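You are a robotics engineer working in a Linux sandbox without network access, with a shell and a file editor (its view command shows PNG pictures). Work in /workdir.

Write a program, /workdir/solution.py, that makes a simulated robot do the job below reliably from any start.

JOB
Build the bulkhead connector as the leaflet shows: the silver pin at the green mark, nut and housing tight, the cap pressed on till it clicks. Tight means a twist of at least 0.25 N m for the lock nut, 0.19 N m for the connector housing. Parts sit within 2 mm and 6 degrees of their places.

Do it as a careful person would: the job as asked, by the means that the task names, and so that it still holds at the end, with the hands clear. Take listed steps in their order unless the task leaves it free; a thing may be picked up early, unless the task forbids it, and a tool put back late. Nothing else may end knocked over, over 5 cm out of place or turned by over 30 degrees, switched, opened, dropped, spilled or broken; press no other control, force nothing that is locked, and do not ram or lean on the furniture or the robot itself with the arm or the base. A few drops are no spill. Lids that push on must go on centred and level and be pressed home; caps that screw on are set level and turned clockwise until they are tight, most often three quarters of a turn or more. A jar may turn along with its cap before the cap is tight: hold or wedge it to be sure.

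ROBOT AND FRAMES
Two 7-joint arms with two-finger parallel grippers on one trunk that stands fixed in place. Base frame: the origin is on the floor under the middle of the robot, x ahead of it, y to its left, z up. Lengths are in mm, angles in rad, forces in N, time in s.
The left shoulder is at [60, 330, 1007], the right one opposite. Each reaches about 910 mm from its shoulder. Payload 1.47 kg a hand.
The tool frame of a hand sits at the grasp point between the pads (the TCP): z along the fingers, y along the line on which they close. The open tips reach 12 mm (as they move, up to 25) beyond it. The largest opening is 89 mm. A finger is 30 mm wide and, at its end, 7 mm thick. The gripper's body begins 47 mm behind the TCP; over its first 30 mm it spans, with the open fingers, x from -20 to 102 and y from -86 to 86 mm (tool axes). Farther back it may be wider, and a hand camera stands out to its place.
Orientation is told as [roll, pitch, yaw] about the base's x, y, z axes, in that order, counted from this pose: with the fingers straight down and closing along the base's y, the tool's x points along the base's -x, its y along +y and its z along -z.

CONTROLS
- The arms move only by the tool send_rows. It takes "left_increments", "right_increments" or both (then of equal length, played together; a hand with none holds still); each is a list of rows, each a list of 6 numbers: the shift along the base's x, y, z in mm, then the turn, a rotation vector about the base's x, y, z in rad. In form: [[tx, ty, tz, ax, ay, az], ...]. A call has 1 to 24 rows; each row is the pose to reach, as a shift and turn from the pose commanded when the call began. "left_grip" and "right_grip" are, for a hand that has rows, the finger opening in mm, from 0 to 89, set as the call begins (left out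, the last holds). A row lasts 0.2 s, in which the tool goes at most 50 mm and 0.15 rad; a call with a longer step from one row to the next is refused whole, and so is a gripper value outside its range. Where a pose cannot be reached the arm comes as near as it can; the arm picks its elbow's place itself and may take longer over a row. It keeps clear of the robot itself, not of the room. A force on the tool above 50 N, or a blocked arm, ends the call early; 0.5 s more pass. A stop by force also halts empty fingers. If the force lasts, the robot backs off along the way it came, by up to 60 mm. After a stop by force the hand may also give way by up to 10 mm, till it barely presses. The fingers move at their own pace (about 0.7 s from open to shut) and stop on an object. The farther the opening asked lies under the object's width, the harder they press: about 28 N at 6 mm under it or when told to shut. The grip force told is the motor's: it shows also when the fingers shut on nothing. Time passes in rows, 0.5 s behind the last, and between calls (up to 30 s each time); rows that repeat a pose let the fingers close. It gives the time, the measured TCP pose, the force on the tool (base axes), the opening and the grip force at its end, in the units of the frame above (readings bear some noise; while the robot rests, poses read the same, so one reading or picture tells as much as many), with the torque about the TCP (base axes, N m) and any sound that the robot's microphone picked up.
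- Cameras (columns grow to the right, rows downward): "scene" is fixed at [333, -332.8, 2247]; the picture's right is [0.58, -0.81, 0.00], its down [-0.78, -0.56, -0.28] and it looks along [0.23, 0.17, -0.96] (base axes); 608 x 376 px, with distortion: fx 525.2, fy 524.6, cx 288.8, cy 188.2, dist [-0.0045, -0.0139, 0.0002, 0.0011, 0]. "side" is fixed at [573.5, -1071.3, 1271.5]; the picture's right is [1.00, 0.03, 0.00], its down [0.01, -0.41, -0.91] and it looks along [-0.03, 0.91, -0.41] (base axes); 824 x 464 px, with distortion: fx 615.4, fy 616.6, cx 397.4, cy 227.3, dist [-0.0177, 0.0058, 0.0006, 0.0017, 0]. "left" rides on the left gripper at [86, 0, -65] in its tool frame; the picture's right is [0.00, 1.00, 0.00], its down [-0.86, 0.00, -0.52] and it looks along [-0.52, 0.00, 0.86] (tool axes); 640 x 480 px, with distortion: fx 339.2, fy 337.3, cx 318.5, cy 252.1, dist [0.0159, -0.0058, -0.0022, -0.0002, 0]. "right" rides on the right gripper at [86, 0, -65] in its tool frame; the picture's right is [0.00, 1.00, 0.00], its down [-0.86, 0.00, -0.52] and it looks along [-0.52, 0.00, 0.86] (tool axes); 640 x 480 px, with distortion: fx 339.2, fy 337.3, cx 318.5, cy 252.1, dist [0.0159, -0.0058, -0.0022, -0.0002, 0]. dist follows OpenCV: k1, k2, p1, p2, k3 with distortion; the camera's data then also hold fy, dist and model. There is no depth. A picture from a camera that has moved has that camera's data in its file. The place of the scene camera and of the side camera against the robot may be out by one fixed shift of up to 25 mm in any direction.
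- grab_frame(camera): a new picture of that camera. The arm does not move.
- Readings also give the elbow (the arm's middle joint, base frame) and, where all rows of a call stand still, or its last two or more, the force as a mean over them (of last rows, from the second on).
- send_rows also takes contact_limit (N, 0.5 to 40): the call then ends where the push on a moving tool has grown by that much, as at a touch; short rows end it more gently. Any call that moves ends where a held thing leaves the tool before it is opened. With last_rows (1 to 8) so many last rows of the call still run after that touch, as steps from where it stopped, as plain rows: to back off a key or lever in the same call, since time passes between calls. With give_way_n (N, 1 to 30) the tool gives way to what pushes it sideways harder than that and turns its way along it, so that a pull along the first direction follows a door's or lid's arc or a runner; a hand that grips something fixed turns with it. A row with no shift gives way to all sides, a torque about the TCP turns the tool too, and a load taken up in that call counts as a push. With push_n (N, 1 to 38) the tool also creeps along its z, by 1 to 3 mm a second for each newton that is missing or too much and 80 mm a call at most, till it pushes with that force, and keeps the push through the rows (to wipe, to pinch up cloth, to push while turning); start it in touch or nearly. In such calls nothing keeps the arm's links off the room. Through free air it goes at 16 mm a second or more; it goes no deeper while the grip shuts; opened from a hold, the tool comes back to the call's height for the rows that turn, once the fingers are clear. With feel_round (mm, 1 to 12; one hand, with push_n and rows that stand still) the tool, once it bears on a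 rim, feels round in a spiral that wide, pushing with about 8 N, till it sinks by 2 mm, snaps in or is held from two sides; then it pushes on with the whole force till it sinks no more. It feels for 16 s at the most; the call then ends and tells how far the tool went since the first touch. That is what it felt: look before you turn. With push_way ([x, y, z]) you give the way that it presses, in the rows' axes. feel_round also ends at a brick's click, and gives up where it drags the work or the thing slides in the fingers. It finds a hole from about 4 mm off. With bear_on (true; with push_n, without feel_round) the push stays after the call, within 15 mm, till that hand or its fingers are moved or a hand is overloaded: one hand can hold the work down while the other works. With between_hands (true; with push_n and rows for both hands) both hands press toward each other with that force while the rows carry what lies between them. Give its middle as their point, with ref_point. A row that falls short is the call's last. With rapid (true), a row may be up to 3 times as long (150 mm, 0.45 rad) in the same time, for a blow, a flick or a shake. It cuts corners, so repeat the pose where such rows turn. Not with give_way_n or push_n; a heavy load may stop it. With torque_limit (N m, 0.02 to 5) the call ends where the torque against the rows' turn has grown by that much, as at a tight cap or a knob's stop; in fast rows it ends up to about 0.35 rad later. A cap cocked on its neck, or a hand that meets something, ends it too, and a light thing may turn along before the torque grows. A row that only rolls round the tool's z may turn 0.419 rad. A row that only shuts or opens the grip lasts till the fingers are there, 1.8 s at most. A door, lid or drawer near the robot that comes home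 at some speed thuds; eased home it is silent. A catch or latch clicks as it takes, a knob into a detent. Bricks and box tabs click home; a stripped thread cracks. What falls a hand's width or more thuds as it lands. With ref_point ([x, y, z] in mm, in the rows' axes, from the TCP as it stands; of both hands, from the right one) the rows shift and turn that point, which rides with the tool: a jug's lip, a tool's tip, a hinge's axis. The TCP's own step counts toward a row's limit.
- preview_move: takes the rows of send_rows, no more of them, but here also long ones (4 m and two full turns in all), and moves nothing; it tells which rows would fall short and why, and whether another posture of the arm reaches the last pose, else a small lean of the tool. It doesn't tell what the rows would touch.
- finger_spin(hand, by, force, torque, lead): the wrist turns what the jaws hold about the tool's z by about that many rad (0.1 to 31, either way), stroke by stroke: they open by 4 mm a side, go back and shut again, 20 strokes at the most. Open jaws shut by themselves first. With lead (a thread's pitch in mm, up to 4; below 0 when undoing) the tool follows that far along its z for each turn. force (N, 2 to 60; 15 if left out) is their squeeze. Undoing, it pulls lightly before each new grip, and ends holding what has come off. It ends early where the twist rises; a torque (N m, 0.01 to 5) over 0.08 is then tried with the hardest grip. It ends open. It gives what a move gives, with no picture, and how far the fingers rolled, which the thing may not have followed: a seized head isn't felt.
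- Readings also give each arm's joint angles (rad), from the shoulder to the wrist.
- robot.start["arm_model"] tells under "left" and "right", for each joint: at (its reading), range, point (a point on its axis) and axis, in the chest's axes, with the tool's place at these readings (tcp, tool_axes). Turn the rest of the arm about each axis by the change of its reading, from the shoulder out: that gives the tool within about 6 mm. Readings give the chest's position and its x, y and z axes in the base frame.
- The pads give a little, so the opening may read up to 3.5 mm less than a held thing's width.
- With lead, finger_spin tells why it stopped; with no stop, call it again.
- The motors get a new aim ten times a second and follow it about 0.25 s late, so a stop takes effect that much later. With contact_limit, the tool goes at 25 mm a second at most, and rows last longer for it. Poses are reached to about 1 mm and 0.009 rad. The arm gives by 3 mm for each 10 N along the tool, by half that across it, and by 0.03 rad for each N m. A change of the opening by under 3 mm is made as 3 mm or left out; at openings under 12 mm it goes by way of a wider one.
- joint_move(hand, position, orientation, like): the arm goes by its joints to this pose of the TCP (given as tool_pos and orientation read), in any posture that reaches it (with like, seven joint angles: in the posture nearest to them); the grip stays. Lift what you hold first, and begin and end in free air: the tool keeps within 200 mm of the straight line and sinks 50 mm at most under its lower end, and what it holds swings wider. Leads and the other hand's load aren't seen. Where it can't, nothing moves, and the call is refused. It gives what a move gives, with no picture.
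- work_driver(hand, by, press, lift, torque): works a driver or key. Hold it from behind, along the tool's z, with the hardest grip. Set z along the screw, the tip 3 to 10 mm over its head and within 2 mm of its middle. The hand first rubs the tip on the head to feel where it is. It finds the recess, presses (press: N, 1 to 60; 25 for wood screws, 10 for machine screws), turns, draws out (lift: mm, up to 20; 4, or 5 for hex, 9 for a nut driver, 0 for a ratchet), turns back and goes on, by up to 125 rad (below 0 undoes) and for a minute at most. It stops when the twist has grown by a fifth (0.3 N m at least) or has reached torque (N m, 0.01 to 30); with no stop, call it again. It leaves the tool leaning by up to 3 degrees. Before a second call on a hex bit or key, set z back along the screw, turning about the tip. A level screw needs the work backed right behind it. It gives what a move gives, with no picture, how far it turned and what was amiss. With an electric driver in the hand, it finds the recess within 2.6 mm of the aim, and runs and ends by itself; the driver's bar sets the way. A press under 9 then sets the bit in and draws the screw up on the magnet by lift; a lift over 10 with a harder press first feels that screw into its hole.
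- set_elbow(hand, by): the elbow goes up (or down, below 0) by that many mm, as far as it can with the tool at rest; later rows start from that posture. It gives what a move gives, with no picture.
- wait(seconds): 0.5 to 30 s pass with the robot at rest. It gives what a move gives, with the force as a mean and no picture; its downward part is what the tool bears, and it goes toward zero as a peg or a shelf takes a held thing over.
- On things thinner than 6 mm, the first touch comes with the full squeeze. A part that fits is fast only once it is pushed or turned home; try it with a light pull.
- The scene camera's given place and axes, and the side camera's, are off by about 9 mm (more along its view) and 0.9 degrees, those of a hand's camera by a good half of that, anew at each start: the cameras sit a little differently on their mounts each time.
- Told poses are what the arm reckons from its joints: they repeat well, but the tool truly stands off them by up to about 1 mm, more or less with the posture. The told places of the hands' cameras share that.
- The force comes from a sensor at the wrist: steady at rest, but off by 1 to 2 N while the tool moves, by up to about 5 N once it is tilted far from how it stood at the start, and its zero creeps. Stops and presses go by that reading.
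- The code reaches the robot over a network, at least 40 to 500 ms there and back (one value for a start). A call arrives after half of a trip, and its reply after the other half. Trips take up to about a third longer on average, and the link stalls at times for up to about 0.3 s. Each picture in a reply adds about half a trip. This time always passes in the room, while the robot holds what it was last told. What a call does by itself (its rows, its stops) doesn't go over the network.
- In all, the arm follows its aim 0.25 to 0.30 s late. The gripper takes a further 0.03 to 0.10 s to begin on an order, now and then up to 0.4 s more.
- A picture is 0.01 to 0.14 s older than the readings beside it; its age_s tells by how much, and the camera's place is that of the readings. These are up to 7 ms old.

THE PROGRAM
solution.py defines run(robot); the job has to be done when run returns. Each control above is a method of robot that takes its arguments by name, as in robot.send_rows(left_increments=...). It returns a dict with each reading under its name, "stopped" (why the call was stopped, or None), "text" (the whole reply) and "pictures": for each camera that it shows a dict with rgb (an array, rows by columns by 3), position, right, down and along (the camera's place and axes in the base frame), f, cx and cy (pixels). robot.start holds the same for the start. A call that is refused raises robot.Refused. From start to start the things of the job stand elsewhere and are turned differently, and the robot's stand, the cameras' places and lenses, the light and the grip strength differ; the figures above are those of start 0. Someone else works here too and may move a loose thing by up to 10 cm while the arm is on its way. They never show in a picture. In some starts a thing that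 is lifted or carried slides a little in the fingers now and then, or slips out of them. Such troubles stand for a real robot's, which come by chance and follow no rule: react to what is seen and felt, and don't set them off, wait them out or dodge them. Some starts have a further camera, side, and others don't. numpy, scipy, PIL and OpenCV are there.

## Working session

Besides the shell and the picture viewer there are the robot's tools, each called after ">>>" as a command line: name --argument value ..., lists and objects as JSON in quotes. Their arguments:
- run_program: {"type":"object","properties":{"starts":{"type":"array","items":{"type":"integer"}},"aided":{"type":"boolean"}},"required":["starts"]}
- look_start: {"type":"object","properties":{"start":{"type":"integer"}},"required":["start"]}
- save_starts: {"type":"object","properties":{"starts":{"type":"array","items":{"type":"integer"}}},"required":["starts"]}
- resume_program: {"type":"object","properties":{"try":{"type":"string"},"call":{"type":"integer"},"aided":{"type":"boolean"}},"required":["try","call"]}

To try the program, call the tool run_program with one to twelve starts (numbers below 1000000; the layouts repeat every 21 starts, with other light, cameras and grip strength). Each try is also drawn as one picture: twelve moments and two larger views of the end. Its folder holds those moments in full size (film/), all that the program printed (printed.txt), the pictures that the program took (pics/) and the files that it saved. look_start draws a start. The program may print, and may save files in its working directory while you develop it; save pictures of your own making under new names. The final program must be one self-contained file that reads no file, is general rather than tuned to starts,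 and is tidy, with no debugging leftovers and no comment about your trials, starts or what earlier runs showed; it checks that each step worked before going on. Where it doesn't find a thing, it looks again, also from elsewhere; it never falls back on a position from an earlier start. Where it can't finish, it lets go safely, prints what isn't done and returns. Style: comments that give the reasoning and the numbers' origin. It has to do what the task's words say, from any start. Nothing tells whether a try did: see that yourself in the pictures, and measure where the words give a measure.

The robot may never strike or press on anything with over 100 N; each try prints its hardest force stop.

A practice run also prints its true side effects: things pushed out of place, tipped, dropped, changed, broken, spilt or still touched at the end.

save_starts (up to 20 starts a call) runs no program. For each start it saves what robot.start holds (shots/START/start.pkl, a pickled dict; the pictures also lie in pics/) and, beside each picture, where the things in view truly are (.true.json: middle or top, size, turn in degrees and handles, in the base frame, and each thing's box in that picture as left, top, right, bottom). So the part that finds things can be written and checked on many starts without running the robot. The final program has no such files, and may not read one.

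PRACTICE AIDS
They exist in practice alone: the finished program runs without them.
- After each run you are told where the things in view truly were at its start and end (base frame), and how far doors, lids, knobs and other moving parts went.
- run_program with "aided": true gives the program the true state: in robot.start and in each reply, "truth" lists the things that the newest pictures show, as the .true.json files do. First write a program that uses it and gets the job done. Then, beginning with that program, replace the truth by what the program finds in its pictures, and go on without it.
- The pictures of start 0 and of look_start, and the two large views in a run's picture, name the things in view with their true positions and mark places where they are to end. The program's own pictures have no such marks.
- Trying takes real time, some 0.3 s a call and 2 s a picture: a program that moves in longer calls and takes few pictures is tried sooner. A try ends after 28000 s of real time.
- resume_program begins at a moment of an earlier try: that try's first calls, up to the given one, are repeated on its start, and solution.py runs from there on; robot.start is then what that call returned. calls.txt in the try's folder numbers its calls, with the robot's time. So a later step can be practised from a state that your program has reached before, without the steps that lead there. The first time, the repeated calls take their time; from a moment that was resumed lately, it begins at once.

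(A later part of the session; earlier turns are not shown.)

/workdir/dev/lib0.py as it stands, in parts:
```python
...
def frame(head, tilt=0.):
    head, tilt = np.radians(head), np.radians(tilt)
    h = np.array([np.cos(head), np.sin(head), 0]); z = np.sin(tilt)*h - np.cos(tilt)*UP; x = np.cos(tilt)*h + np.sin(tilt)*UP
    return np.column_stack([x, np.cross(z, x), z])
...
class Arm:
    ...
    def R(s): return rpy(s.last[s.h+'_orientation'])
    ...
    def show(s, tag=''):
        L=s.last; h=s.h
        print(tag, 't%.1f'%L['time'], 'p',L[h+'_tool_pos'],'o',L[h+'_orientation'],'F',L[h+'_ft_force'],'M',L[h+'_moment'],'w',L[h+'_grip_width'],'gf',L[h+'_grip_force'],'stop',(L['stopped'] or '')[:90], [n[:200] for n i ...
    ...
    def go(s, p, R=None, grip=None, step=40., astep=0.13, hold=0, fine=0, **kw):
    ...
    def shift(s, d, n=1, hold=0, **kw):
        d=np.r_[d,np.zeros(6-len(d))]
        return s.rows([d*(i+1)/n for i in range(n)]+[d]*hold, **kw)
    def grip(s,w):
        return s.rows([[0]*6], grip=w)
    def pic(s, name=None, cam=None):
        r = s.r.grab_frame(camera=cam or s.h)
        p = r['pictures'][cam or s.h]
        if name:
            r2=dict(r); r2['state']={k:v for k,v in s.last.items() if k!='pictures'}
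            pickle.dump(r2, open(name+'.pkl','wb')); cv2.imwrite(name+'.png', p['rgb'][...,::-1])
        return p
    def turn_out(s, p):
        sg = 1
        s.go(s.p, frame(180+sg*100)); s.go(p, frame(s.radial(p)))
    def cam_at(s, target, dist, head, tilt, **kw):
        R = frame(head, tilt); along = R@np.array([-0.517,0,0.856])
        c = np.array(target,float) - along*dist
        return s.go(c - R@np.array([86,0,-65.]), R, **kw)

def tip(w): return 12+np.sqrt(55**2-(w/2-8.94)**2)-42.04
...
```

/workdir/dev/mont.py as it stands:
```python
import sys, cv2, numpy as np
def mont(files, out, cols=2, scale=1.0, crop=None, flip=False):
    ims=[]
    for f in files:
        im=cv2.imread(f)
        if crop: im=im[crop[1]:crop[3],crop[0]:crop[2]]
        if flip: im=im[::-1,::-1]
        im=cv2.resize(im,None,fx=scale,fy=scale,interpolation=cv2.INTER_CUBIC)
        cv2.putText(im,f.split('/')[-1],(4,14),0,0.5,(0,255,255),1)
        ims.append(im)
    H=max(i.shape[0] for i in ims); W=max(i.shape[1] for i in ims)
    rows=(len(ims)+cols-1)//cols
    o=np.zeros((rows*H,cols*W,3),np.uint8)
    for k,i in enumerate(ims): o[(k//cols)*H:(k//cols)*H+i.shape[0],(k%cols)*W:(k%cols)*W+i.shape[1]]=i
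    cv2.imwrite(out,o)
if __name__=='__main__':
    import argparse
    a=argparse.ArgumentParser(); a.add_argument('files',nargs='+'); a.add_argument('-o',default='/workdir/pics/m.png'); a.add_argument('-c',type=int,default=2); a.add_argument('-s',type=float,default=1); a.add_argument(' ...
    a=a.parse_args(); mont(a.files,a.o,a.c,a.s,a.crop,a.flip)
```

>>> resume_program --try "011_start0" --call 193 --aided true

```text
start 0: the program ran to its end; ended at 427 s after 54 calls; force stops 0; side effects: bk nut is still touched; picture: runs/012_start0/film.png
truly, at the start (base frame, mm): flange gasket middle [665.0, 170.0, 756.0], turned -90.0 degrees; lower insert middle [575.0, -86.0, 755.0], turned -26.0 degrees; earth pin middle [685.0, -185.0, 787.0], turned -90.0 degrees; contact pin middle [685.0, -221.0, 785.0], turned -90.0 degrees; contact pin middle [645.0, -149.0, 785.0], turned -90.0 degrees; contact pin middle [645.0, -185.0, 785.0], turned -90.0 degrees; contact pin middle [645.0, -221.0, 785.0], turned -90.0 degrees; contact pin middle [685.0, -149.0, 785.0], turned -90.0 degrees; seal disc middle [792.0, 49.0, 744.0], turned -162.0 degrees; upper insert middle [577.0, 45.0, 747.0], turned 46.0 degrees; coding ring middle [763.0, -415.0, 745.0], turned -46.0 degrees; lock nut middle [762.0, 369.0, 745.0], turned 20.0 degrees; connector housing middle [805.0, -127.0, 770.0], turned -54.0 degrees; dust cap middle [731.0, -304.0, 747.0], turned 42.0 degrees; connector shell middle [665.0, 0.0, 763.0], turned -90.0 degrees
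truly, at the end (base frame, mm): flange gasket middle [665.0, 0.0, 766.0], turned -92.0 degrees; lower insert middle [575.0, -86.0, 755.0], turned -26.0 degrees; earth pin middle [685.0, -185.0, 787.0], turned -90.0 degrees; contact pin middle [685.0, -221.0, 785.0], turned -90.0 degrees; contact pin middle [645.0, -149.0, 785.0], turned -90.0 degrees; contact pin middle [645.0, -185.0, 785.0], turned -90.0 degrees; contact pin middle [645.0, -221.0, 785.0], turned -90.0 degrees; contact pin middle [685.0, -149.0, 785.0], turned -90.0 degrees; seal disc middle [792.0, 49.0, 744.0], turned -162.0 degrees; upper insert middle [577.0, 45.0, 747.0], turned 46.0 degrees; coding ring middle [763.0, -415.0, 745.0], turned -46.0 degrees; lock nut middle [665.0, 0.0, 772.0], turned 6.0 degrees; connector housing middle [805.0, -127.0, 770.0], turned -54.0 degrees; dust cap middle [731.0, -304.0, 747.0], turned 42.0 degrees; connector shell middle [665.0, 0.0, 764.0], turned -91.0 degrees; connector leaflet middle [1015.0, -19.0, 873.0], turned -78.0 degrees
0, 57.0, 9.0] yaw 7.0 tilt 0 [768.0, 777.0] {}
   TRUTH connector shell [665.0, 0.0, 764.0] [62.0, 62.0, 43.0] yaw -91.0 tilt 0 [742.0, 785.0] {}
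t27 t406.2 p [664.8, -0.1, 790.7] o [0.003, -0.002, 1.791] F [-1.5, 1.1, 0.2] M [0.0, -0.05, 0.32] w 57.6 gf 27.9 stop  []
t28 t407.9 p [664.8, -0.4, 790.7] o [0.002, -0.002, 1.765] F [0.0, -0.1, 0.2] M [-0.03, -0.07, 0.23] w 57.6 gf 27.3 stop  []
t29 t409.5 p [664.8, -0.4, 790.7] o [0.001, -0.002, 1.747] F [0.1, 0.3, 0.4] M [-0.04, 0.18, 0.24] w 57.3 gf 28.3 stop  []
   TRUTH lock nut [665.0, 0.0, 772.0] [57.0, 57.0, 9.0] yaw 7.0 tilt 0 [768.0, 777.0] {}
   TRUTH connector shell [665.0, 0.0, 764.0] [62.0, 62.0, 43.0] yaw -91.0 tilt 0 [742.0, 785.0] {}
t30 t411.2 p [664.8, -0.3, 790.7] o [0.002, -0.002, 1.728] F [-0.5, 0.2, 0.3] M [-0.01, -0.1, 0.25] w 57.3 gf 28.0 stop  []
t31 t412.9 p [664.8, -0.3, 790.7] o [0.002, -0.002, 1.711] F [-0.9, 0.6, 1.1] M [0.05, 0.06, 0.28] w 57.3 gf 27.9 stop  []
t32 t414.5 p [664.8, -0.2, 790.8] o [0.002, -0.002, 1.691] F [-0.5, 0.8, 1.1] M [0.01, 0.2, 0.32] w 57.3 gf 27.4 stop  []
   TRUTH lock nut [665.0, 0.0, 772.0] [57.0, 57.0, 9.0] yaw 7.0 tilt 0 [768.0, 777.0] {}
   TRUTH connector shell [665.0, 0.0, 764.0] [62.0, 62.0, 43.0] yaw -91.0 tilt 0 [742.0, 785.0] {}
t33 t416.3 p [664.8, -0.2, 790.8] o [0.001, -0.002, 1.674] F [-0.6, 0.8, 1.4] M [0.04, 0.16, 0.36] w 57.3 gf 28.1 stop  []
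t34 t417.9 p [664.8, -0.1, 790.8] o [0.002, -0.001, 1.656] F [-0.3, 0.1, 0.1] M [0.0, -0.15, 0.42] w 57.3 gf 27.9 stop  []
t35 t419.6 p [664.8, -0.0, 790.8] o [0.002, -0.002, 1.637] F [-0.9, 0.8, 0.9] M [0.0, -0.02, 0.43] w 57.3 gf 27.7 stop  []
   TRUTH lock nut [665.0, 0.0, 772.0] [57.0, 57.0, 9.0] yaw 6.0 tilt 0 [768.0, 777.0] {}
   TRUTH connector shell [665.0, 0.0, 764.0] [62.0, 62.0, 43.0] yaw -91.0 tilt 0 [742.0, 785.0] {}
t36 t421.3 p [664.8, -0.0, 790.8] o [0.002, -0.002, 1.616] F [0.1, -0.5, 0.3] M [-0.04, -0.18, 0.49] w 57.3 gf 28.2 stop  []
t37 t423.0 p [664.8, 0.1, 790.8] o [0.002, -0.002, 1.599] F [0.4, -0.7, 0.3] M [-0.01, -0.17, 0.56] w 57.6 gf 27.7 stop  []
t38 t424.6 p [664.8, 0.2, 790.8] o [0.002, -0.002, 1.574] F [0.4, 0.2, 0.8] M [0.03, 0.27, 0.45] w 57.6 gf 27.8 stop  []
   TRUTH lock nut [665.0, 0.0, 772.0] [57.0, 57.0, 9.0] yaw 6.0 tilt 0 [768.0, 777.0] {}
   TRUTH connector shell [665.0, 0.0, 764.0] [62.0, 62.0, 43.0] yaw -91.0 tilt 0 [742.0, 785.0] {}
t39 t426.5 p [664.8, 0.3, 790.8] o [0.002, -0.002, 1.55] F [-0.9, 0.6, 0.9] M [-0.01, -0.08, 0.35] w 57.6 gf 27.7 stop  []
```

```bash
cd /workdir; cut -c1-200 runs/012_start0/printed.txt | grep -v "gasket\|shell" | sed 's/F \[[^]]*\]//' | head -70
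```

```text
 t359.1 p [664.7, -0.0, 790.7] o [0.003, -0.004, 2.346]  M [0.0, 0.03, 0.03] w 57.6 gf 28.0 stop  []
[0.426, 0.993, 0.133, 1.051, -0.12, 1.11, -0.244]
t0 t360.7 p [664.6, 0.1, 790.7] o [0.003, 0.0, 2.325]  M [-0.01, -0.02, 0.0] w 57.6 gf 27.4 stop  []
t1 t362.3 p [664.6, 0.1, 790.7] o [0.004, 0.0, 2.305]  M [-0.02, 0.04, 0.02] w 57.6 gf 28.4 stop  []
t2 t364.0 p [664.6, 0.2, 790.7] o [0.004, -0.002, 2.281]  M [0.02, 0.03, 0.06] w 57.6 gf 27.6 stop  []
   TRUTH lock nut [665.0, 0.0, 773.0] [57.0, 57.0, 9.0] yaw 22.0 tilt 0 [768.0, 777.0] {}
t3 t365.8 p [664.7, 0.1, 790.7] o [0.004, -0.003, 2.267]  M [0.01, 0.03, 0.07] w 57.6 gf 27.7 stop  []
t4 t367.4 p [664.5, 0.3, 790.7] o [0.003, -0.005, 2.243]  M [0.0, 0.01, 0.05] w 57.6 gf 27.7 stop  []
t5 t369.1 p [664.5, 0.3, 790.7] o [0.003, -0.002, 2.224]  M [0.01, 0.02, 0.09] w 57.6 gf 27.4 stop  []
   TRUTH lock nut [665.0, 0.0, 772.0] [57.0, 57.0, 9.0] yaw 18.0 tilt 0 [768.0, 777.0] {}
t6 t370.8 p [664.5, 0.3, 790.7] o [0.004, -0.004, 2.21]  M [0.0, 0.03, 0.09] w 57.6 gf 27.5 stop  []
t7 t372.5 p [664.5, 0.4, 790.7] o [0.003, -0.002, 2.183]  M [0.07, 0.05, 0.12] w 57.6 gf 27.8 stop  []
t8 t374.1 p [664.5, 0.4, 790.7] o [0.003, -0.004, 2.171]  M [0.02, -0.01, 0.15] w 57.6 gf 27.9 stop  []
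   TRUTH lock nut [665.0, 0.0, 772.0] [57.0, 57.0, 9.0] yaw 15.0 tilt 0 [768.0, 777.0] {}
t9 t375.9 p [664.5, 0.4, 790.7] o [0.004, -0.002, 2.145]  M [0.03, 0.02, 0.21] w 57.6 gf 27.7 stop  []
t10 t377.5 p [664.6, 0.3, 790.7] o [0.003, -0.004, 2.126]  M [0.01, 0.04, 0.25] w 57.6 gf 27.8 stop  []
t11 t379.1 p [664.7, 0.1, 790.6] o [0.005, -0.005, 2.108]  M [0.03, 0.07, 0.25] w 57.3 gf 27.9 stop  []
   TRUTH lock nut [665.0, 0.0, 772.0] [57.0, 57.0, 9.0] yaw 13.0 tilt 0 [768.0, 777.0] {}
t12 t380.9 p [664.7, 0.1, 790.6] o [0.003, 0.003, 2.091]  M [-0.04, 0.0, 0.3] w 57.3 gf 28.0 stop  []
t13 t382.6 p [664.7, 0.1, 790.6] o [0.003, 0.003, 2.07]  M [0.01, 0.02, 0.34] w 57.3 gf 28.0 stop  []
t14 t384.2 p [664.7, 0.1, 790.6] o [0.004, 0.004, 2.054]  M [0.01, 0.03, 0.35] w 57.3 gf 27.6 stop  []
   TRUTH lock nut [665.0, 0.0, 772.0] [57.0, 57.0, 9.0] yaw 10.0 tilt 0 [768.0, 777.0] {}
t15 t386.0 p [664.7, 0.1, 790.6] o [0.003, 0.004, 2.028]  M [0.04, -0.11, 0.35] w 57.3 gf 28.4 stop  []
t16 t387.6 p [664.7, 0.1, 790.6] o [0.004, 0.003, 2.014]  M [0.05, 0.0, 0.31] w 57.3 gf 27.6 stop  []
t17 t389.3 p [664.7, 0.2, 790.7] o [0.003, 0.003, 1.991]  M [-0.04, -0.04, 0.45] w 57.3 gf 28.0 stop  []
   TRUTH lock nut [665.0, 0.0, 772.0] [57.0, 57.0, 9.0] yaw 9.0 tilt 0 [768.0, 777.0] {}
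t18 t391.1 p [664.8, -0.0, 790.6] o [0.004, 0.0, 1.971]  M [0.01, 0.16, 0.4] w 57.3 gf 28.3 stop  []
t19 t392.7 p [664.9, -0.3, 790.6] o [0.004, 0.002, 1.953]  M [-0.03, 0.08, 0.47] w 57.3 gf 28.1 stop  []
t20 t394.3 p [664.8, -0.1, 790.6] o [0.003, 0.0, 1.936]  M [-0.05, 0.19, 0.5] w 57.3 gf 28.4 stop  []
   TRUTH lock nut [665.0, 0.0, 772.0] [57.0, 57.0, 9.0] yaw 8.0 tilt 0 [768.0, 777.0] {}
t21 t396.1 p [664.8, -0.1, 790.6] o [0.004, 0.0, 1.913]  M [-0.03, 0.08, 0.54] w 57.3 gf 27.5 stop  []
t22 t397.8 p [664.8, -0.0, 790.7] o [0.003, 0.0, 1.892]  M [0.01, -0.18, 0.44] w 57.6 gf 27.9 stop  []
t23 t399.4 p [664.8, -0.0, 790.7] o [0.002, 0.0, 1.876]  M [0.02, -0.04, 0.55] w 57.6 gf 27.9 stop  []
   TRUTH lock nut [665.0, 0.0, 772.0] [57.0, 57.0, 9.0] yaw 7.0 tilt 0 [768.0, 777.0] {}
t24 t401.2 p [664.7, -0.0, 790.7] o [0.002, 0.0, 1.85]  M [0.0, -0.13, 0.36] w 57.6 gf 27.9 stop  []
t25 t402.8 p [664.7, 0.1, 790.7] o [0.002, 0.0, 1.831]  M [-0.06, 0.05, 0.42] w 57.6 gf 27.9 stop  []
t26 t404.4 p [664.7, 0.3, 790.7] o [0.002, 0.0, 1.808]  M [-0.03, 0.19, 0.37] w 57.6 gf 28.2 stop  []
   TRUTH lock nut [665.0, 0.0, 772.0] [57.0, 57.0, 9.0] yaw 7.0 tilt 0 [768.0, 777.0] {}
t27 t406.2 p [664.8, -0.1, 790.7] o [0.003, -0.002, 1.791]  M [0.0, -0.05, 0.32] w 57.6 gf 27.9 stop  []
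t28 t407.9 p [664.8, -0.4, 790.7] o [0.002, -0.002, 1.765]  M [-0.03, -0.07, 0.23] w 57.6 gf 27.3 stop  []
t29 t409.5 p [664.8, -0.4, 790.7] o [0.001, -0.002, 1.747]  M [-0.04, 0.18, 0.24] w 57.3 gf 28.3 stop  []
   TRUTH lock nut [665.0, 0.0, 772.0] [57.0, 57.0, 9.0] yaw 7.0 tilt 0 [768.0, 777.0] {}
t30 t411.2 p [664.8, -0.3, 790.7] o [0.002, -0.002, 1.728]  M [-0.01, -0.1, 0.25] w 57.3 gf 28.0 stop  []
t31 t412.9 p [664.8, -0.3, 790.7] o [0.002, -0.002, 1.711]  M [0.05, 0.06, 0.28] w 57.3 gf 27.9 stop  []
t32 t414.5 p [664.8, -0.2, 790.8] o [0.002, -0.002, 1.691]  M [0.01, 0.2, 0.32] w 57.3 gf 27.4 stop  []
   TRUTH lock nut [665.0, 0.0, 772.0] [57.0, 57.0, 9.0] yaw 7.0 tilt 0 [768.0, 777.0] {}
t33 t416.3 p [664.8, -0.2, 790.8] o [0.001, -0.002, 1.674]  M [0.04, 0.16, 0.36] w 57.3 gf 28.1 stop  []
t34 t417.9 p [664.8, -0.1, 790.8] o [0.002, -0.001, 1.656]  M [0.0, -0.15, 0.42] w 57.3 gf 27.9 stop  []
t35 t419.6 p [664.8, -0.0, 790.8] o [0.002, -0.002, 1.637]  M [0.0, -0.02, 0.43] w 57.3 gf 27.7 stop  []
   TRUTH lock nut [665.0, 0.0, 772.0] [57.0, 57.0, 9.0] yaw 6.0 tilt 0 [768.0, 777.0] {}
t36 t421.3 p [664.8, -0.0, 790.8] o [0.002, -0.002, 1.616]  M [-0.04, -0.18, 0.49] w 57.3 gf 28.2 stop  []
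t37 t423.0 p [664.8, 0.1, 790.8] o [0.002, -0.002, 1.599]  M [-0.01, -0.17, 0.56] w 57.6 gf 27.7 stop  []
t38 t424.6 p [664.8, 0.2, 790.8] o [0.002, -0.002, 1.574]  M [0.03, 0.27, 0.45] w 57.6 gf 27.8 stop  []
   TRUTH lock nut [665.0, 0.0, 772.0] [57.0, 57.0, 9.0] yaw 6.0 tilt 0 [768.0, 777.0] {}
t39 t426.5 p [664.8, 0.3, 790.8] o [0.002, -0.002, 1.55]  M [-0.01, -0.08, 0.35] w 57.6 gf 27.7 stop  []
```

```bash
cd /workdir; cat > dev/ex10.py <<'EOF'
def run(robot):
    L = Arm(robot,'left'); R=Arm(robot,'right'); L.last=R.last=robot.wait(seconds=.5)
    L.grip(75); L.go(L.p+[0,0,80]); L.go([600,230,950],frame(-20,0)); 
    R.turn_out([520,-250,950]); R.show(); print(R.last['right_joint angles'])
    # flat normal = yaw-90 = -116; closing axis along it -> heading = -26 (green hole under the camera)
    R.go([575,-86,850],frame(-26,0),grip=62)
    R.go([575,-86,762+tip(40)],fine=1); R.show('at')
    R.grip(30); R.show('grip'); R.pic('i0','lower')
    R.go(R.p+[0,0,70],step=20); R.pic('i1','lower')
    R.go([665,0,762+50+tip(40)],frame(-90,0),fine=1); R.show('over'); R.pic('i2','lower')
    L.cam_at([665,0,790],170,-60,50); L.pic('i2l','lower')
    R.shift([0,0,-40],20,contact_limit=4); R.show('down'); R.pic('i3','lower'); L.pic('i3l')
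EOF
cat dev/lib0.py dev/ex10.py > solution.py
```

```text
(no output)
```

>>> resume_program --try "011_start0" --call 200 --aided true

```text
start 0: the program ran to its end; ended at 396 s after 21 calls; force stops 0; side effects: bk insert is still touched; picture: runs/013_start0/film.png
truly, at the start (base frame, mm): flange gasket middle [665.0, 170.0, 756.0], turned -90.0 degrees; lower insert middle [575.0, -86.0, 755.0], turned -26.0 degrees; earth pin middle [685.0, -185.0, 787.0], turned -90.0 degrees; contact pin middle [685.0, -221.0, 785.0], turned -90.0 degrees; contact pin middle [645.0, -149.0, 785.0], turned -90.0 degrees; contact pin middle [645.0, -185.0, 785.0], turned -90.0 degrees; contact pin middle [645.0, -221.0, 785.0], turned -90.0 degrees; contact pin middle [685.0, -149.0, 785.0], turned -90.0 degrees; seal disc middle [792.0, 49.0, 744.0], turned -162.0 degrees; upper insert middle [577.0, 45.0, 747.0], turned 46.0 degrees; coding ring middle [763.0, -415.0, 745.0], turned -46.0 degrees; lock nut middle [762.0, 369.0, 745.0], turned 20.0 degrees; connector housing middle [805.0, -127.0, 770.0], turned -54.0 degrees; dust cap middle [731.0, -304.0, 747.0], turned 42.0 degrees; connector shell middle [665.0, 0.0, 763.0], turned -90.0 degrees
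truly, at the end (base frame, mm): flange gasket middle [665.0, -1.0, 766.0], turned -91.0 degrees; lower insert middle [666.0, 0.0, 780.0], turned -90.0 degrees; earth pin middle [685.0, -185.0, 787.0], turned -90.0 degrees; contact pin middle [685.0, -221.0, 785.0], turned -90.0 degrees; contact pin middle [645.0, -149.0, 785.0], turned -90.0 degrees; contact pin middle [645.0, -185.0, 785.0], turned -90.0 degrees; contact pin middle [645.0, -221.0, 785.0], turned -90.0 degrees; contact pin middle [685.0, -149.0, 785.0], turned -90.0 degrees; seal disc middle [792.0, 49.0, 744.0], turned -162.0 degrees; upper insert middle [577.0, 45.0, 747.0], turned 46.0 degrees; coding ring middle [763.0, -415.0, 745.0], turned -46.0 degrees; lock nut middle [665.0, 0.0, 772.0], turned 9.0 degrees; connector housing middle [805.0, -127.0, 770.0], turned -54.0 degrees; dust cap middle [731.0, -304.0, 747.0], turned 42.0 degrees; connector shell middle [665.0, 0.0, 763.0], turned -90.0 degrees; connector leaflet middle [1015.0, -19.0, 873.0], turned -78.0 degrees
 t379.4 p [520.1, -249.6, 950.2] o [0.002, -0.002, -2.965] F [-0.2, -0.2, 0.9] M [0.03, -0.04, 0.01] w 88.8 gf 0.1 stop  []
[-0.18, 0.012, 0.354, 2.079, -0.005, 1.054, 0.002]
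at t383.1 p [574.5, -86.0, 785.0] o [-0.001, 0.003, 2.681] F [-0.7, 0.2, 0.5] M [-0.04, -0.11, 0.01] w 62.1 gf 0.1 stop  []
grip t384.3 p [574.5, -85.9, 785.1] o [-0.001, 0.003, 2.681] F [-0.6, 0.2, 0.4] M [-0.04, -0.12, 0.01] w 39.7 gf 25.2 stop  []
   TRUTH lower insert [575.0, -86.0, 756.0] [42.0, 40.0, 31.0] yaw -26.0 tilt 0 [740.0, 771.0] {}
   TRUTH lower insert [574.0, -86.0, 826.0] [42.0, 40.0, 31.0] yaw -26.0 tilt 0 [810.0, 842.0] {}
over t389.6 p [665.8, -0.7, 836.1] o [0.005, 0.002, 1.573] F [-0.4, 0.2, 0.2] M [-0.01, -0.08, 0.01] w 39.7 gf 25.2 stop  []
   TRUTH lower insert [666.0, -2.0, 799.0] [42.0, 40.0, 31.0] yaw -90.0 tilt 3 [783.0, 816.0] {}
   TRUTH lower insert [666.0, -2.0, 799.0] [42.0, 40.0, 31.0] yaw -90.0 tilt 3 [783.0, 816.0] {}
down t395.6 p [665.9, 0.5, 816.9] o [0.002, -0.005, 1.573] F [-0.8, 0.7, 1.3] M [0.04, -0.14, 0.0] w 39.7 gf 25.9 stop stopped in row 13 (right hand): the force on the tool changed by as much as was asked; the []
   TRUTH lower insert [666.0, 0.0, 780.0] [42.0, 40.0, 31.0] yaw -90.0 tilt 2 [764.0, 797.0] {}
```

```bash
cd /workdir/runs/013_start0; python ../../dev/mont.py i0.png i1.png i2.png i3.png i2l.png i3l.png -c 3 -s 0.9
```

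```text
(no output)
```

View /workdir/pics/m.png

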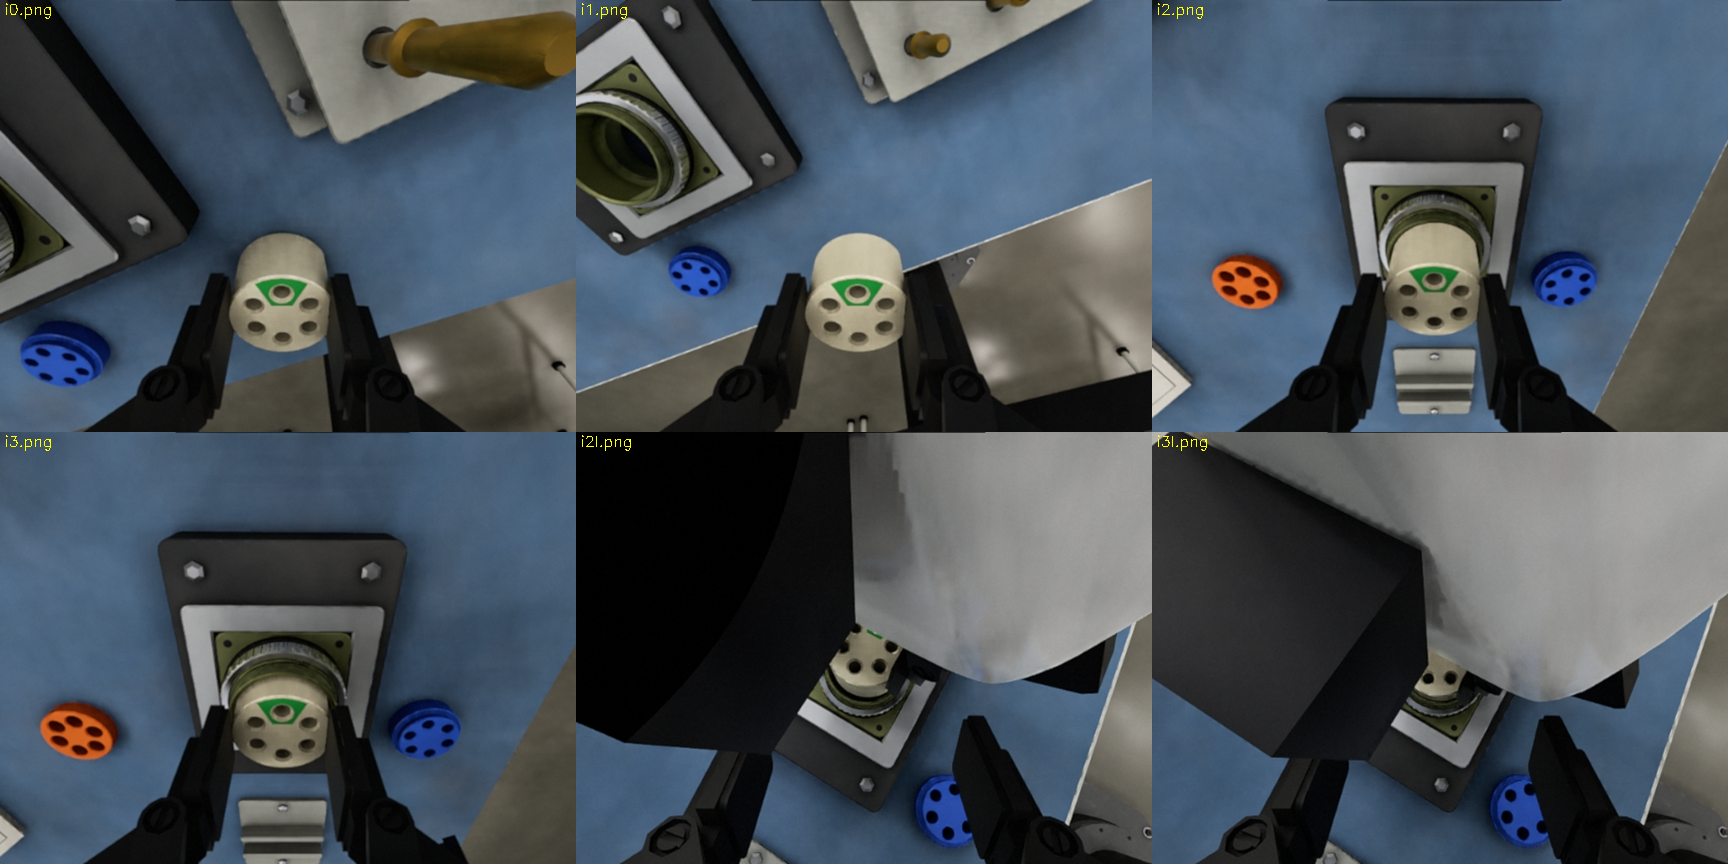

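```bash
cd /workdir; cat > dev/ex11.py <<'EOF'
def run(robot):
    L = Arm(robot,'left'); R=Arm(robot,'right'); L.last=R.last=robot.wait(seconds=.5)
    L.go([560,300,950],frame(-20,0))
    R.grip(55); R.pic('j0','lower')
    R.go(R.p+[0,0,60]); R.grip(0)
    R.go([665,0,830],frame(0,0)); R.shift([0,0,-30],15,contact_limit=5); R.show('touch'); R.pic('j1','lower')
    R.go(R.p+[0,0,60]); 
    R.cam_at([665,0,790],110,20,30); R.pic('j2')
    R.cam_at([665,0,790],130,20,0); R.pic('j3')
    # earth pin
    R.go([685,-185,890],frame(0,0),grip=20)
    R.go([685,-185,815+tip(5)],fine=1); R.show(); R.pic('p0','earth')
    R.grip(0); R.show('grip'); R.pic('p1','earth')
    R.go(R.p+[0,0,70],step=20); R.pic('p2','earth')
    R.go([665,-12.4,800+71+tip(5)],fine=1); R.show('over'); R.pic('p3','earth')
    R.shift([0,0,-48],24,contact_limit=3); R.show('down'); R.pic('p4','earth')
    if not R.last['stopped']:
        R.shift([0,0,-20],10,contact_limit=3); R.show('down'); R.pic('p5','earth')
EOF
cat dev/lib0.py dev/ex11.py > solution.py; tail -1 runs/013_start0/calls.txt
```

```text
221 395.8 s grab_frame
```

>>> resume_program --try "013_start0" --call 221 --aided true

```text
start 0: the program ran to its end; ended at 433 s after 29 calls; force stops 0; side effects: bk pin is still touched; picture: runs/014_start0/film.png
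truly, at the start (base frame, mm): flange gasket middle [665.0, 170.0, 756.0], turned -90.0 degrees; lower insert middle [575.0, -86.0, 755.0], turned -26.0 degrees; earth pin middle [685.0, -185.0, 787.0], turned -90.0 degrees; contact pin middle [685.0, -221.0, 785.0], turned -90.0 degrees; contact pin middle [645.0, -149.0, 785.0], turned -90.0 degrees; contact pin middle [645.0, -185.0, 785.0], turned -90.0 degrees; contact pin middle [645.0, -221.0, 785.0], turned -90.0 degrees; contact pin middle [685.0, -149.0, 785.0], turned -90.0 degrees; seal disc middle [792.0, 49.0, 744.0], turned -162.0 degrees; upper insert middle [577.0, 45.0, 747.0], turned 46.0 degrees; coding ring middle [763.0, -415.0, 745.0], turned -46.0 degrees; lock nut middle [762.0, 369.0, 745.0], turned 20.0 degrees; connector housing middle [805.0, -127.0, 770.0], turned -54.0 degrees; dust cap middle [731.0, -304.0, 747.0], turned 42.0 degrees; connector shell middle [665.0, 0.0, 763.0], turned -90.0 degrees
truly, at the end (base frame, mm): flange gasket middle [666.0, 0.0, 766.0], turned -91.0 degrees; lower insert middle [667.0, 0.0, 779.0], turned -90.0 degrees; earth pin middle [665.0, -12.0, 790.0], turned -90.0 degrees; contact pin middle [685.0, -221.0, 785.0], turned -90.0 degrees; contact pin middle [645.0, -149.0, 785.0], turned -90.0 degrees; contact pin middle [645.0, -185.0, 785.0], turned -90.0 degrees; contact pin middle [645.0, -221.0, 785.0], turned -90.0 degrees; contact pin middle [686.0, -148.0, 786.0], turned -90.0 degrees; seal disc middle [792.0, 49.0, 744.0], turned -162.0 degrees; upper insert middle [577.0, 45.0, 747.0], turned 46.0 degrees; coding ring middle [763.0, -415.0, 745.0], turned -46.0 degrees; lock nut middle [665.0, 1.0, 772.0], turned 9.0 degrees;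 connector housing middle [805.0, -127.0, 770.0], turned -54.0 degrees; dust cap middle [731.0, -304.0, 747.0], turned 42.0 degrees; connector shell middle [665.0, 1.0, 763.0], turned -90.0 degrees; connector leaflet middle [1015.0, -19.0, 873.0], turned -78.0 degrees
   TRUTH lower insert [666.0, 0.0, 779.0] [42.0, 40.0, 31.0] yaw -89.0 tilt 0 [764.0, 795.0] {}
touch t409.2 p [664.7, 0.4, 819.2] o [0.004, 0.002, 3.14] F [-0.4, -0.2, 1.1] M [0.04, -0.1, 0.0] w 0.0 gf 21.5 stop stopped in row 9 (right hand): the force on the tool changed by as much as was asked; the  []
   TRUTH lower insert [666.0, 0.0, 779.0] [42.0, 40.0, 31.0] yaw -89.0 tilt 0 [764.0, 795.0] {}
 t419.2 p [685.0, -184.5, 839.7] o [-0.001, -0.002, 3.142] F [-0.3, -0.2, 0.4] M [0.02, -0.05, 0.01] w 20.0 gf 0.0 stop  []
   TRUTH earth pin [685.0, -185.0, 787.0] [9.0, 9.0, 86.0] yaw -90.0 tilt 0 [744.0, 830.0] {}
grip t420.6 p [685.0, -184.6, 839.8] o [-0.001, 0.0, 3.142] F [-0.4, 0.0, 0.6] M [0.0, -0.06, 0.01] w 5.6 gf 26.6 stop  []
   TRUTH earth pin [685.0, -185.0, 787.0] [9.0, 9.0, 86.0] yaw -90.0 tilt 0 [744.0, 830.0] {}
   TRUTH earth pin [685.0, -184.0, 856.0] [9.0, 9.0, 86.0] yaw -90.0 tilt 0 [813.0, 899.0] {}
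over t425.2 p [665.3, -12.9, 895.9] o [-0.001, 0.0, 3.142] F [-0.5, 0.0, 0.2] M [0.0, -0.07, 0.01] w 5.6 gf 26.7 stop  []
   TRUTH earth pin [665.0, -13.0, 843.0] [9.0, 9.0, 86.0] yaw -90.0 tilt 0 [800.0, 886.0] {}
down t430.8 p [665.1, -12.3, 847.6] o [0.0, -0.002, 3.142] F [-0.5, -0.4, 0.4] M [0.06, -0.08, 0.01] w 5.6 gf 27.3 stop  []
   TRUTH earth pin [665.0, -12.0, 795.0] [9.0, 9.0, 86.0] yaw -90.0 tilt 0 [752.0, 838.0] {}
down t432.6 p [665.2, -12.1, 842.6] o [-0.001, 0.0, 3.142] F [-0.4, -0.1, 1.2] M [0.03, -0.08, 0.01] w 5.6 gf 27.2 stop stopped in row 6 (right hand): the force on the tool changed by as much as was asked; the  []
   TRUTH earth pin [665.0, -12.0, 790.0] [9.0, 9.0, 86.0] yaw -90.0 tilt 0 [747.0, 833.0] {}
```

```bash
cd /workdir/runs/014_start0; python ../../dev/mont.py j2.png j3.png p0.png p2.png p3.png p5.png -c 3 -s 1
```

```text
(no output)
```

View /workdir/pics/m.png

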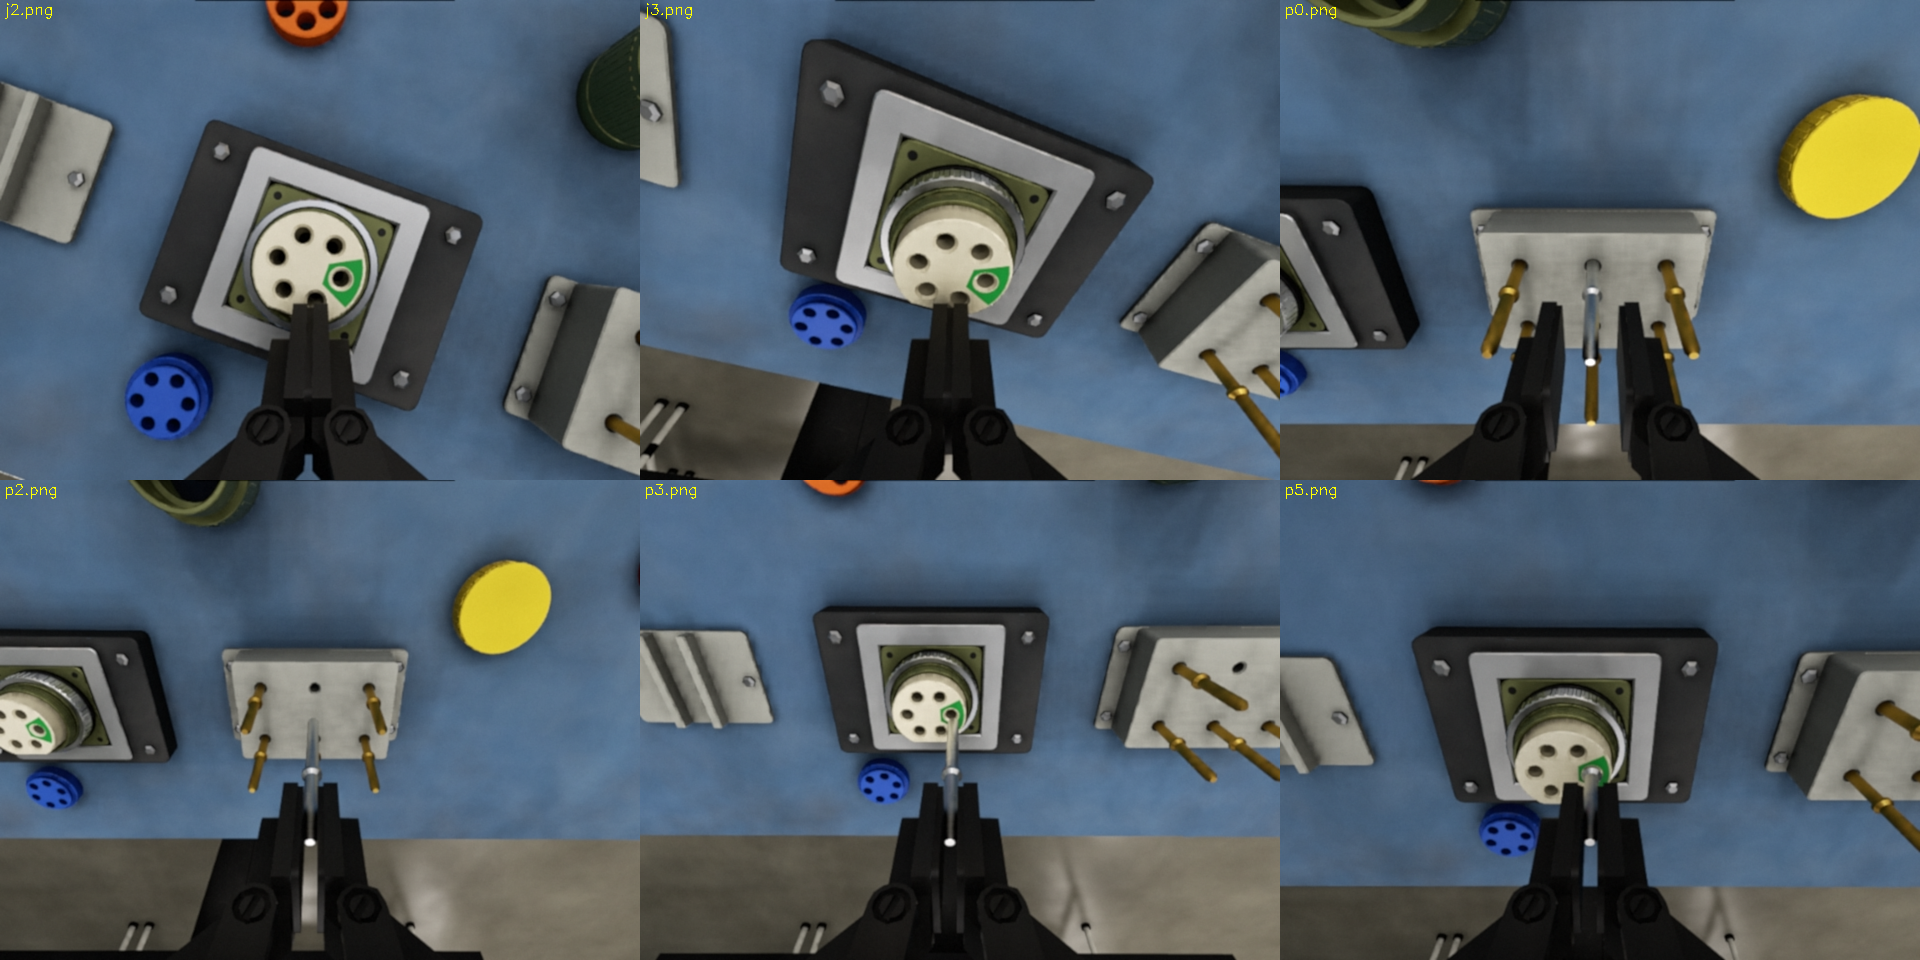

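```bash
cd /workdir; cat > dev/ex12.py <<'EOF'
def run(robot):
    L = Arm(robot,'left'); R=Arm(robot,'right'); L.last=R.last=robot.wait(seconds=.5)
    R.grip(16); R.go(R.p+[0,0,50]); R.pic(None,'earth')
    pins=[(685,-149),(645,-149),(645,-185),(685,-221),(645,-221)]
    for k,(p,a) in enumerate(zip(pins,(90,30,150,-30,-150))):
        h=np.array([665.3,0.4])+12.4*np.array([np.cos(np.radians(a)),np.sin(np.radians(a))])
        R.go([*p,890],frame(0,0),grip=20)
        R.go([*p,815+tip(5)],fine=1); R.pic('q%d_0'%k)
        R.grip(0); R.show('grip')
        R.go(R.p+[0,0,95],step=20); 
        R.go([*h,838+71+tip(5)]); R.pic('q%d_1'%k)
        R.go([*h,799+71+tip(5)],fine=1); R.show('over'); R.pic('q%d_2'%k)
        R.shift([0,0,-(799+71-836)],17,contact_limit=3); R.show('down')
        R.grip(16); R.go(R.p+[0,0,40]); R.pic('q%d_3'%k,'pin')
    R.go([665,0,900],grip=89)
    R.cam_at([665,0,810],130,20,30); R.pic('q9','pin')
EOF
cat dev/lib0.py dev/ex12.py > solution.py; tail -1 runs/014_start0/calls.txt
```

```text
250 432.7 s grab_frame
```

>>> resume_program --try "014_start0" --call 250 --aided true

```text
start 0: the program ran to its end; ended at 541 s after 82 calls; force stops 0; side effects: none; picture: runs/015_start0/film.png
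truly, at the start (base frame, mm): flange gasket middle [665.0, 170.0, 756.0], turned -90.0 degrees; lower insert middle [575.0, -86.0, 755.0], turned -26.0 degrees; earth pin middle [685.0, -185.0, 787.0], turned -90.0 degrees; contact pin middle [685.0, -221.0, 785.0], turned -90.0 degrees; contact pin middle [645.0, -149.0, 785.0], turned -90.0 degrees; contact pin middle [645.0, -185.0, 785.0], turned -90.0 degrees; contact pin middle [645.0, -221.0, 785.0], turned -90.0 degrees; contact pin middle [685.0, -149.0, 785.0], turned -90.0 degrees; seal disc middle [792.0, 49.0, 744.0], turned -162.0 degrees; upper insert middle [577.0, 45.0, 747.0], turned 46.0 degrees; coding ring middle [763.0, -415.0, 745.0], turned -46.0 degrees; lock nut middle [762.0, 369.0, 745.0], turned 20.0 degrees; connector housing middle [805.0, -127.0, 770.0], turned -54.0 degrees; dust cap middle [731.0, -304.0, 747.0], turned 42.0 degrees; connector shell middle [665.0, 0.0, 763.0], turned -90.0 degrees
truly, at the end (base frame, mm): flange gasket middle [665.0, 0.0, 766.0], turned -91.0 degrees; lower insert middle [667.0, 1.0, 779.0], turned -91.0 degrees; earth pin middle [665.0, -12.0, 790.0], turned -91.0 degrees; contact pin middle [676.0, -6.0, 788.0], turned -92.0 degrees; contact pin middle [676.0, 7.0, 788.0], turned -92.0 degrees; contact pin middle [655.0, 7.0, 788.0], turned -91.0 degrees; contact pin middle [654.0, -5.0, 788.0], turned -91.0 degrees; contact pin middle [666.0, 13.0, 788.0], turned -92.0 degrees; seal disc middle [792.0, 49.0, 744.0], turned -162.0 degrees; upper insert middle [577.0, 45.0, 747.0], turned 46.0 degrees; coding ring middle [763.0, -415.0, 745.0], turned -46.0 degrees; lock nut middle [665.0, 0.0, 772.0], turned 9.0 degrees; connector housing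 middle [805.0, -127.0, 770.0], turned -54.0 degrees; dust cap middle [731.0, -304.0, 747.0], turned 42.0 degrees; connector shell middle [665.0, 0.0, 763.0], turned -90.0 degrees; connector leaflet middle [1015.0, -19.0, 873.0], turned -78.0 degrees
, -221.0, 840.2] o [-0.011, 0.003, -3.138] F [-0.7, 0.1, 0.5] M [-0.03, -0.11, 0.01] w 5.6 gf 26.9 stop  []
over t509.3 p [675.3, -5.8, 891.1] o [-0.002, -0.007, -3.14] F [-0.4, 0.0, 0.6] M [-0.01, -0.05, 0.01] w 5.6 gf 27.5 stop  []
down t515.0 p [674.9, -5.3, 857.5] o [0.0, -0.007, -3.14] F [-0.6, 0.2, 1.3] M [-0.05, -0.13, 0.01] w 5.6 gf 26.8 stop stopped in row 17 (right hand): the force on the tool changed by as much as was asked; the []
   TRUTH earth pin [665.0, -12.0, 790.0] [9.0, 9.0, 86.0] yaw -91.0 tilt 0 [747.0, 833.0] {}
   TRUTH contact pin [676.0, -6.0, 788.0] [9.0, 9.0, 83.0] yaw -91.0 tilt 0 [747.0, 830.0] {}
   TRUTH contact pin [676.0, 7.0, 788.0] [9.0, 9.0, 83.0] yaw -92.0 tilt 0 [747.0, 830.0] {}
   TRUTH contact pin [654.0, 7.0, 788.0] [9.0, 9.0, 83.0] yaw -91.0 tilt 0 [747.0, 830.0] {}
   TRUTH contact pin [645.0, -221.0, 785.0] [9.0, 9.0, 83.0] yaw -90.0 tilt 0 [744.0, 827.0] {}
   TRUTH contact pin [665.0, 12.0, 788.0] [9.0, 9.0, 83.0] yaw -91.0 tilt 0 [747.0, 830.0] {}
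grip t522.3 p [644.6, -221.3, 839.6] o [0.0, -0.003, 3.142] F [-0.7, 0.0, 0.6] M [-0.03, -0.1, 0.01] w 5.6 gf 27.2 stop  []
over t529.7 p [654.3, -6.5, 893.7] o [-0.005, 0.0, 3.14] F [-0.5, -0.2, 0.5] M [0.02, -0.07, 0.01] w 5.6 gf 27.1 stop  []
down t533.9 p [654.2, -5.8, 858.9] o [-0.005, 0.0, 3.14] F [-0.6, -0.2, 0.2] M [0.03, -0.06, 0.01] w 5.6 gf 26.6 stop  []
   TRUTH earth pin [665.0, -12.0, 790.0] [9.0, 9.0, 86.0] yaw -91.0 tilt 0 [747.0, 833.0] {}
   TRUTH contact pin [676.0, -6.0, 788.0] [9.0, 9.0, 83.0] yaw -92.0 tilt 0 [747.0, 830.0] {}
   TRUTH contact pin [676.0, 7.0, 788.0] [9.0, 9.0, 83.0] yaw -92.0 tilt 0 [747.0, 830.0] {}
   TRUTH contact pin [655.0, 7.0, 788.0] [9.0, 9.0, 83.0] yaw -91.0 tilt 0 [747.0, 830.0] {}
   TRUTH contact pin [654.0, -5.0, 788.0] [9.0, 9.0, 83.0] yaw -91.0 tilt 0 [747.0, 830.0] {}
   TRUTH contact pin [666.0, 13.0, 788.0] [9.0, 9.0, 83.0] yaw -92.0 tilt 0 [747.0, 830.0] {}
   TRUTH earth pin [665.0, -12.0, 790.0] [9.0, 9.0, 86.0] yaw -91.0 tilt 0 [747.0, 833.0] {}
   TRUTH contact pin [676.0, -6.0, 788.0] [9.0, 9.0, 83.0] yaw -92.0 tilt 0 [747.0, 830.0] {}
   TRUTH contact pin [676.0, 7.0, 788.0] [9.0, 9.0, 83.0] yaw -92.0 tilt 0 [747.0, 830.0] {}
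   TRUTH contact pin [655.0, 7.0, 788.0] [9.0, 9.0, 83.0] yaw -91.0 tilt 0 [747.0, 830.0] {}
   TRUTH contact pin [654.0, -5.0, 788.0] [9.0, 9.0, 83.0] yaw -91.0 tilt 0 [747.0, 830.0] {}
   TRUTH contact pin [666.0, 13.0, 788.0] [9.0, 9.0, 83.0] yaw -92.0 tilt 0 [747.0, 830.0] {}
```

```bash
cd /workdir/runs/015_start0; grep -v TRUTH printed.txt | cut -c1-220; tail -1 calls.txt; python ../../dev/mont.py q3_0.png q3_1.png q3_2.png q3_3.png q4_2.png q9.png -c 3 -s 1
```

```text
grip t442.0 p [685.1, -149.1, 839.8] o [-0.002, 0.0, 3.142] F [-0.4, 0.2, 0.8] M [-0.02, -0.06, 0.01] w 5.6 gf 27.2 stop  []
over t450.6 p [664.8, 12.6, 893.4] o [0.002, 0.003, 3.142] F [-0.1, -0.3, 0.3] M [0.03, -0.02, 0.01] w 5.6 gf 27.0 stop  []
down t454.8 p [664.5, 12.4, 859.0] o [0.002, 0.003, 3.142] F [-0.6, 0.1, 0.5] M [-0.01, -0.1, 0.02] w 5.6 gf 27.3 stop  []
grip t463.5 p [645.0, -148.6, 840.0] o [-0.003, 0.0, -3.142] F [-0.6, -0.2, 0.4] M [0.02, -0.09, 0.01] w 5.6 gf 27.1 stop  []
over t470.5 p [675.8, 5.5, 893.1] o [-0.003, 0.0, -3.142] F [-0.7, -0.2, 0.3] M [0.03, -0.1, 0.01] w 5.6 gf 27.0 stop  []
down t474.7 p [675.9, 5.8, 859.0] o [-0.003, 0.0, -3.142] F [-0.5, 0.3, 0.3] M [-0.05, -0.08, 0.01] w 5.6 gf 27.0 stop  []
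grip t483.4 p [645.0, -185.5, 839.1] o [0.0, 0.001, -3.138] F [-0.5, -0.3, 0.4] M [0.04, -0.08, 0.01] w 5.6 gf 27.1 stop  []
over t490.6 p [654.4, 6.6, 895.0] o [0.0, 0.002, -3.138] F [-0.8, -0.3, 0.4] M [0.04, -0.12, 0.01] w 5.6 gf 27.0 stop  []
down t494.8 p [654.9, 7.0, 860.7] o [0.002, 0.002, -3.138] F [-0.4, -0.1, 0.2] M [0.02, -0.05, 0.01] w 5.6 gf 27.2 stop  []
grip t503.6 p [685.0, -221.0, 840.2] o [-0.011, 0.003, -3.138] F [-0.7, 0.1, 0.5] M [-0.03, -0.11, 0.01] w 5.6 gf 26.9 stop  []
over t509.3 p [675.3, -5.8, 891.1] o [-0.002, -0.007, -3.14] F [-0.4, 0.0, 0.6] M [-0.01, -0.05, 0.01] w 5.6 gf 27.5 stop  []
down t515.0 p [674.9, -5.3, 857.5] o [0.0, -0.007, -3.14] F [-0.6, 0.2, 1.3] M [-0.05, -0.13, 0.01] w 5.6 gf 26.8 stop stopped in row 17 (right hand): the force on the tool changed by as much as was asked; the []
grip t522.3 p [644.6, -221.3, 839.6] o [0.0, -0.003, 3.142] F [-0.7, 0.0, 0.6] M [-0.03, -0.1, 0.01] w 5.6 gf 27.2 stop  []
over t529.7 p [654.3, -6.5, 893.7] o [-0.005, 0.0, 3.14] F [-0.5, -0.2, 0.5] M [0.02, -0.07, 0.01] w 5.6 gf 27.1 stop  []
down t533.9 p [654.2, -5.8, 858.9] o [-0.005, 0.0, 3.14] F [-0.6, -0.2, 0.2] M [0.03, -0.06, 0.01] w 5.6 gf 26.6 stop  []
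332 540.8 s grab_frame
```

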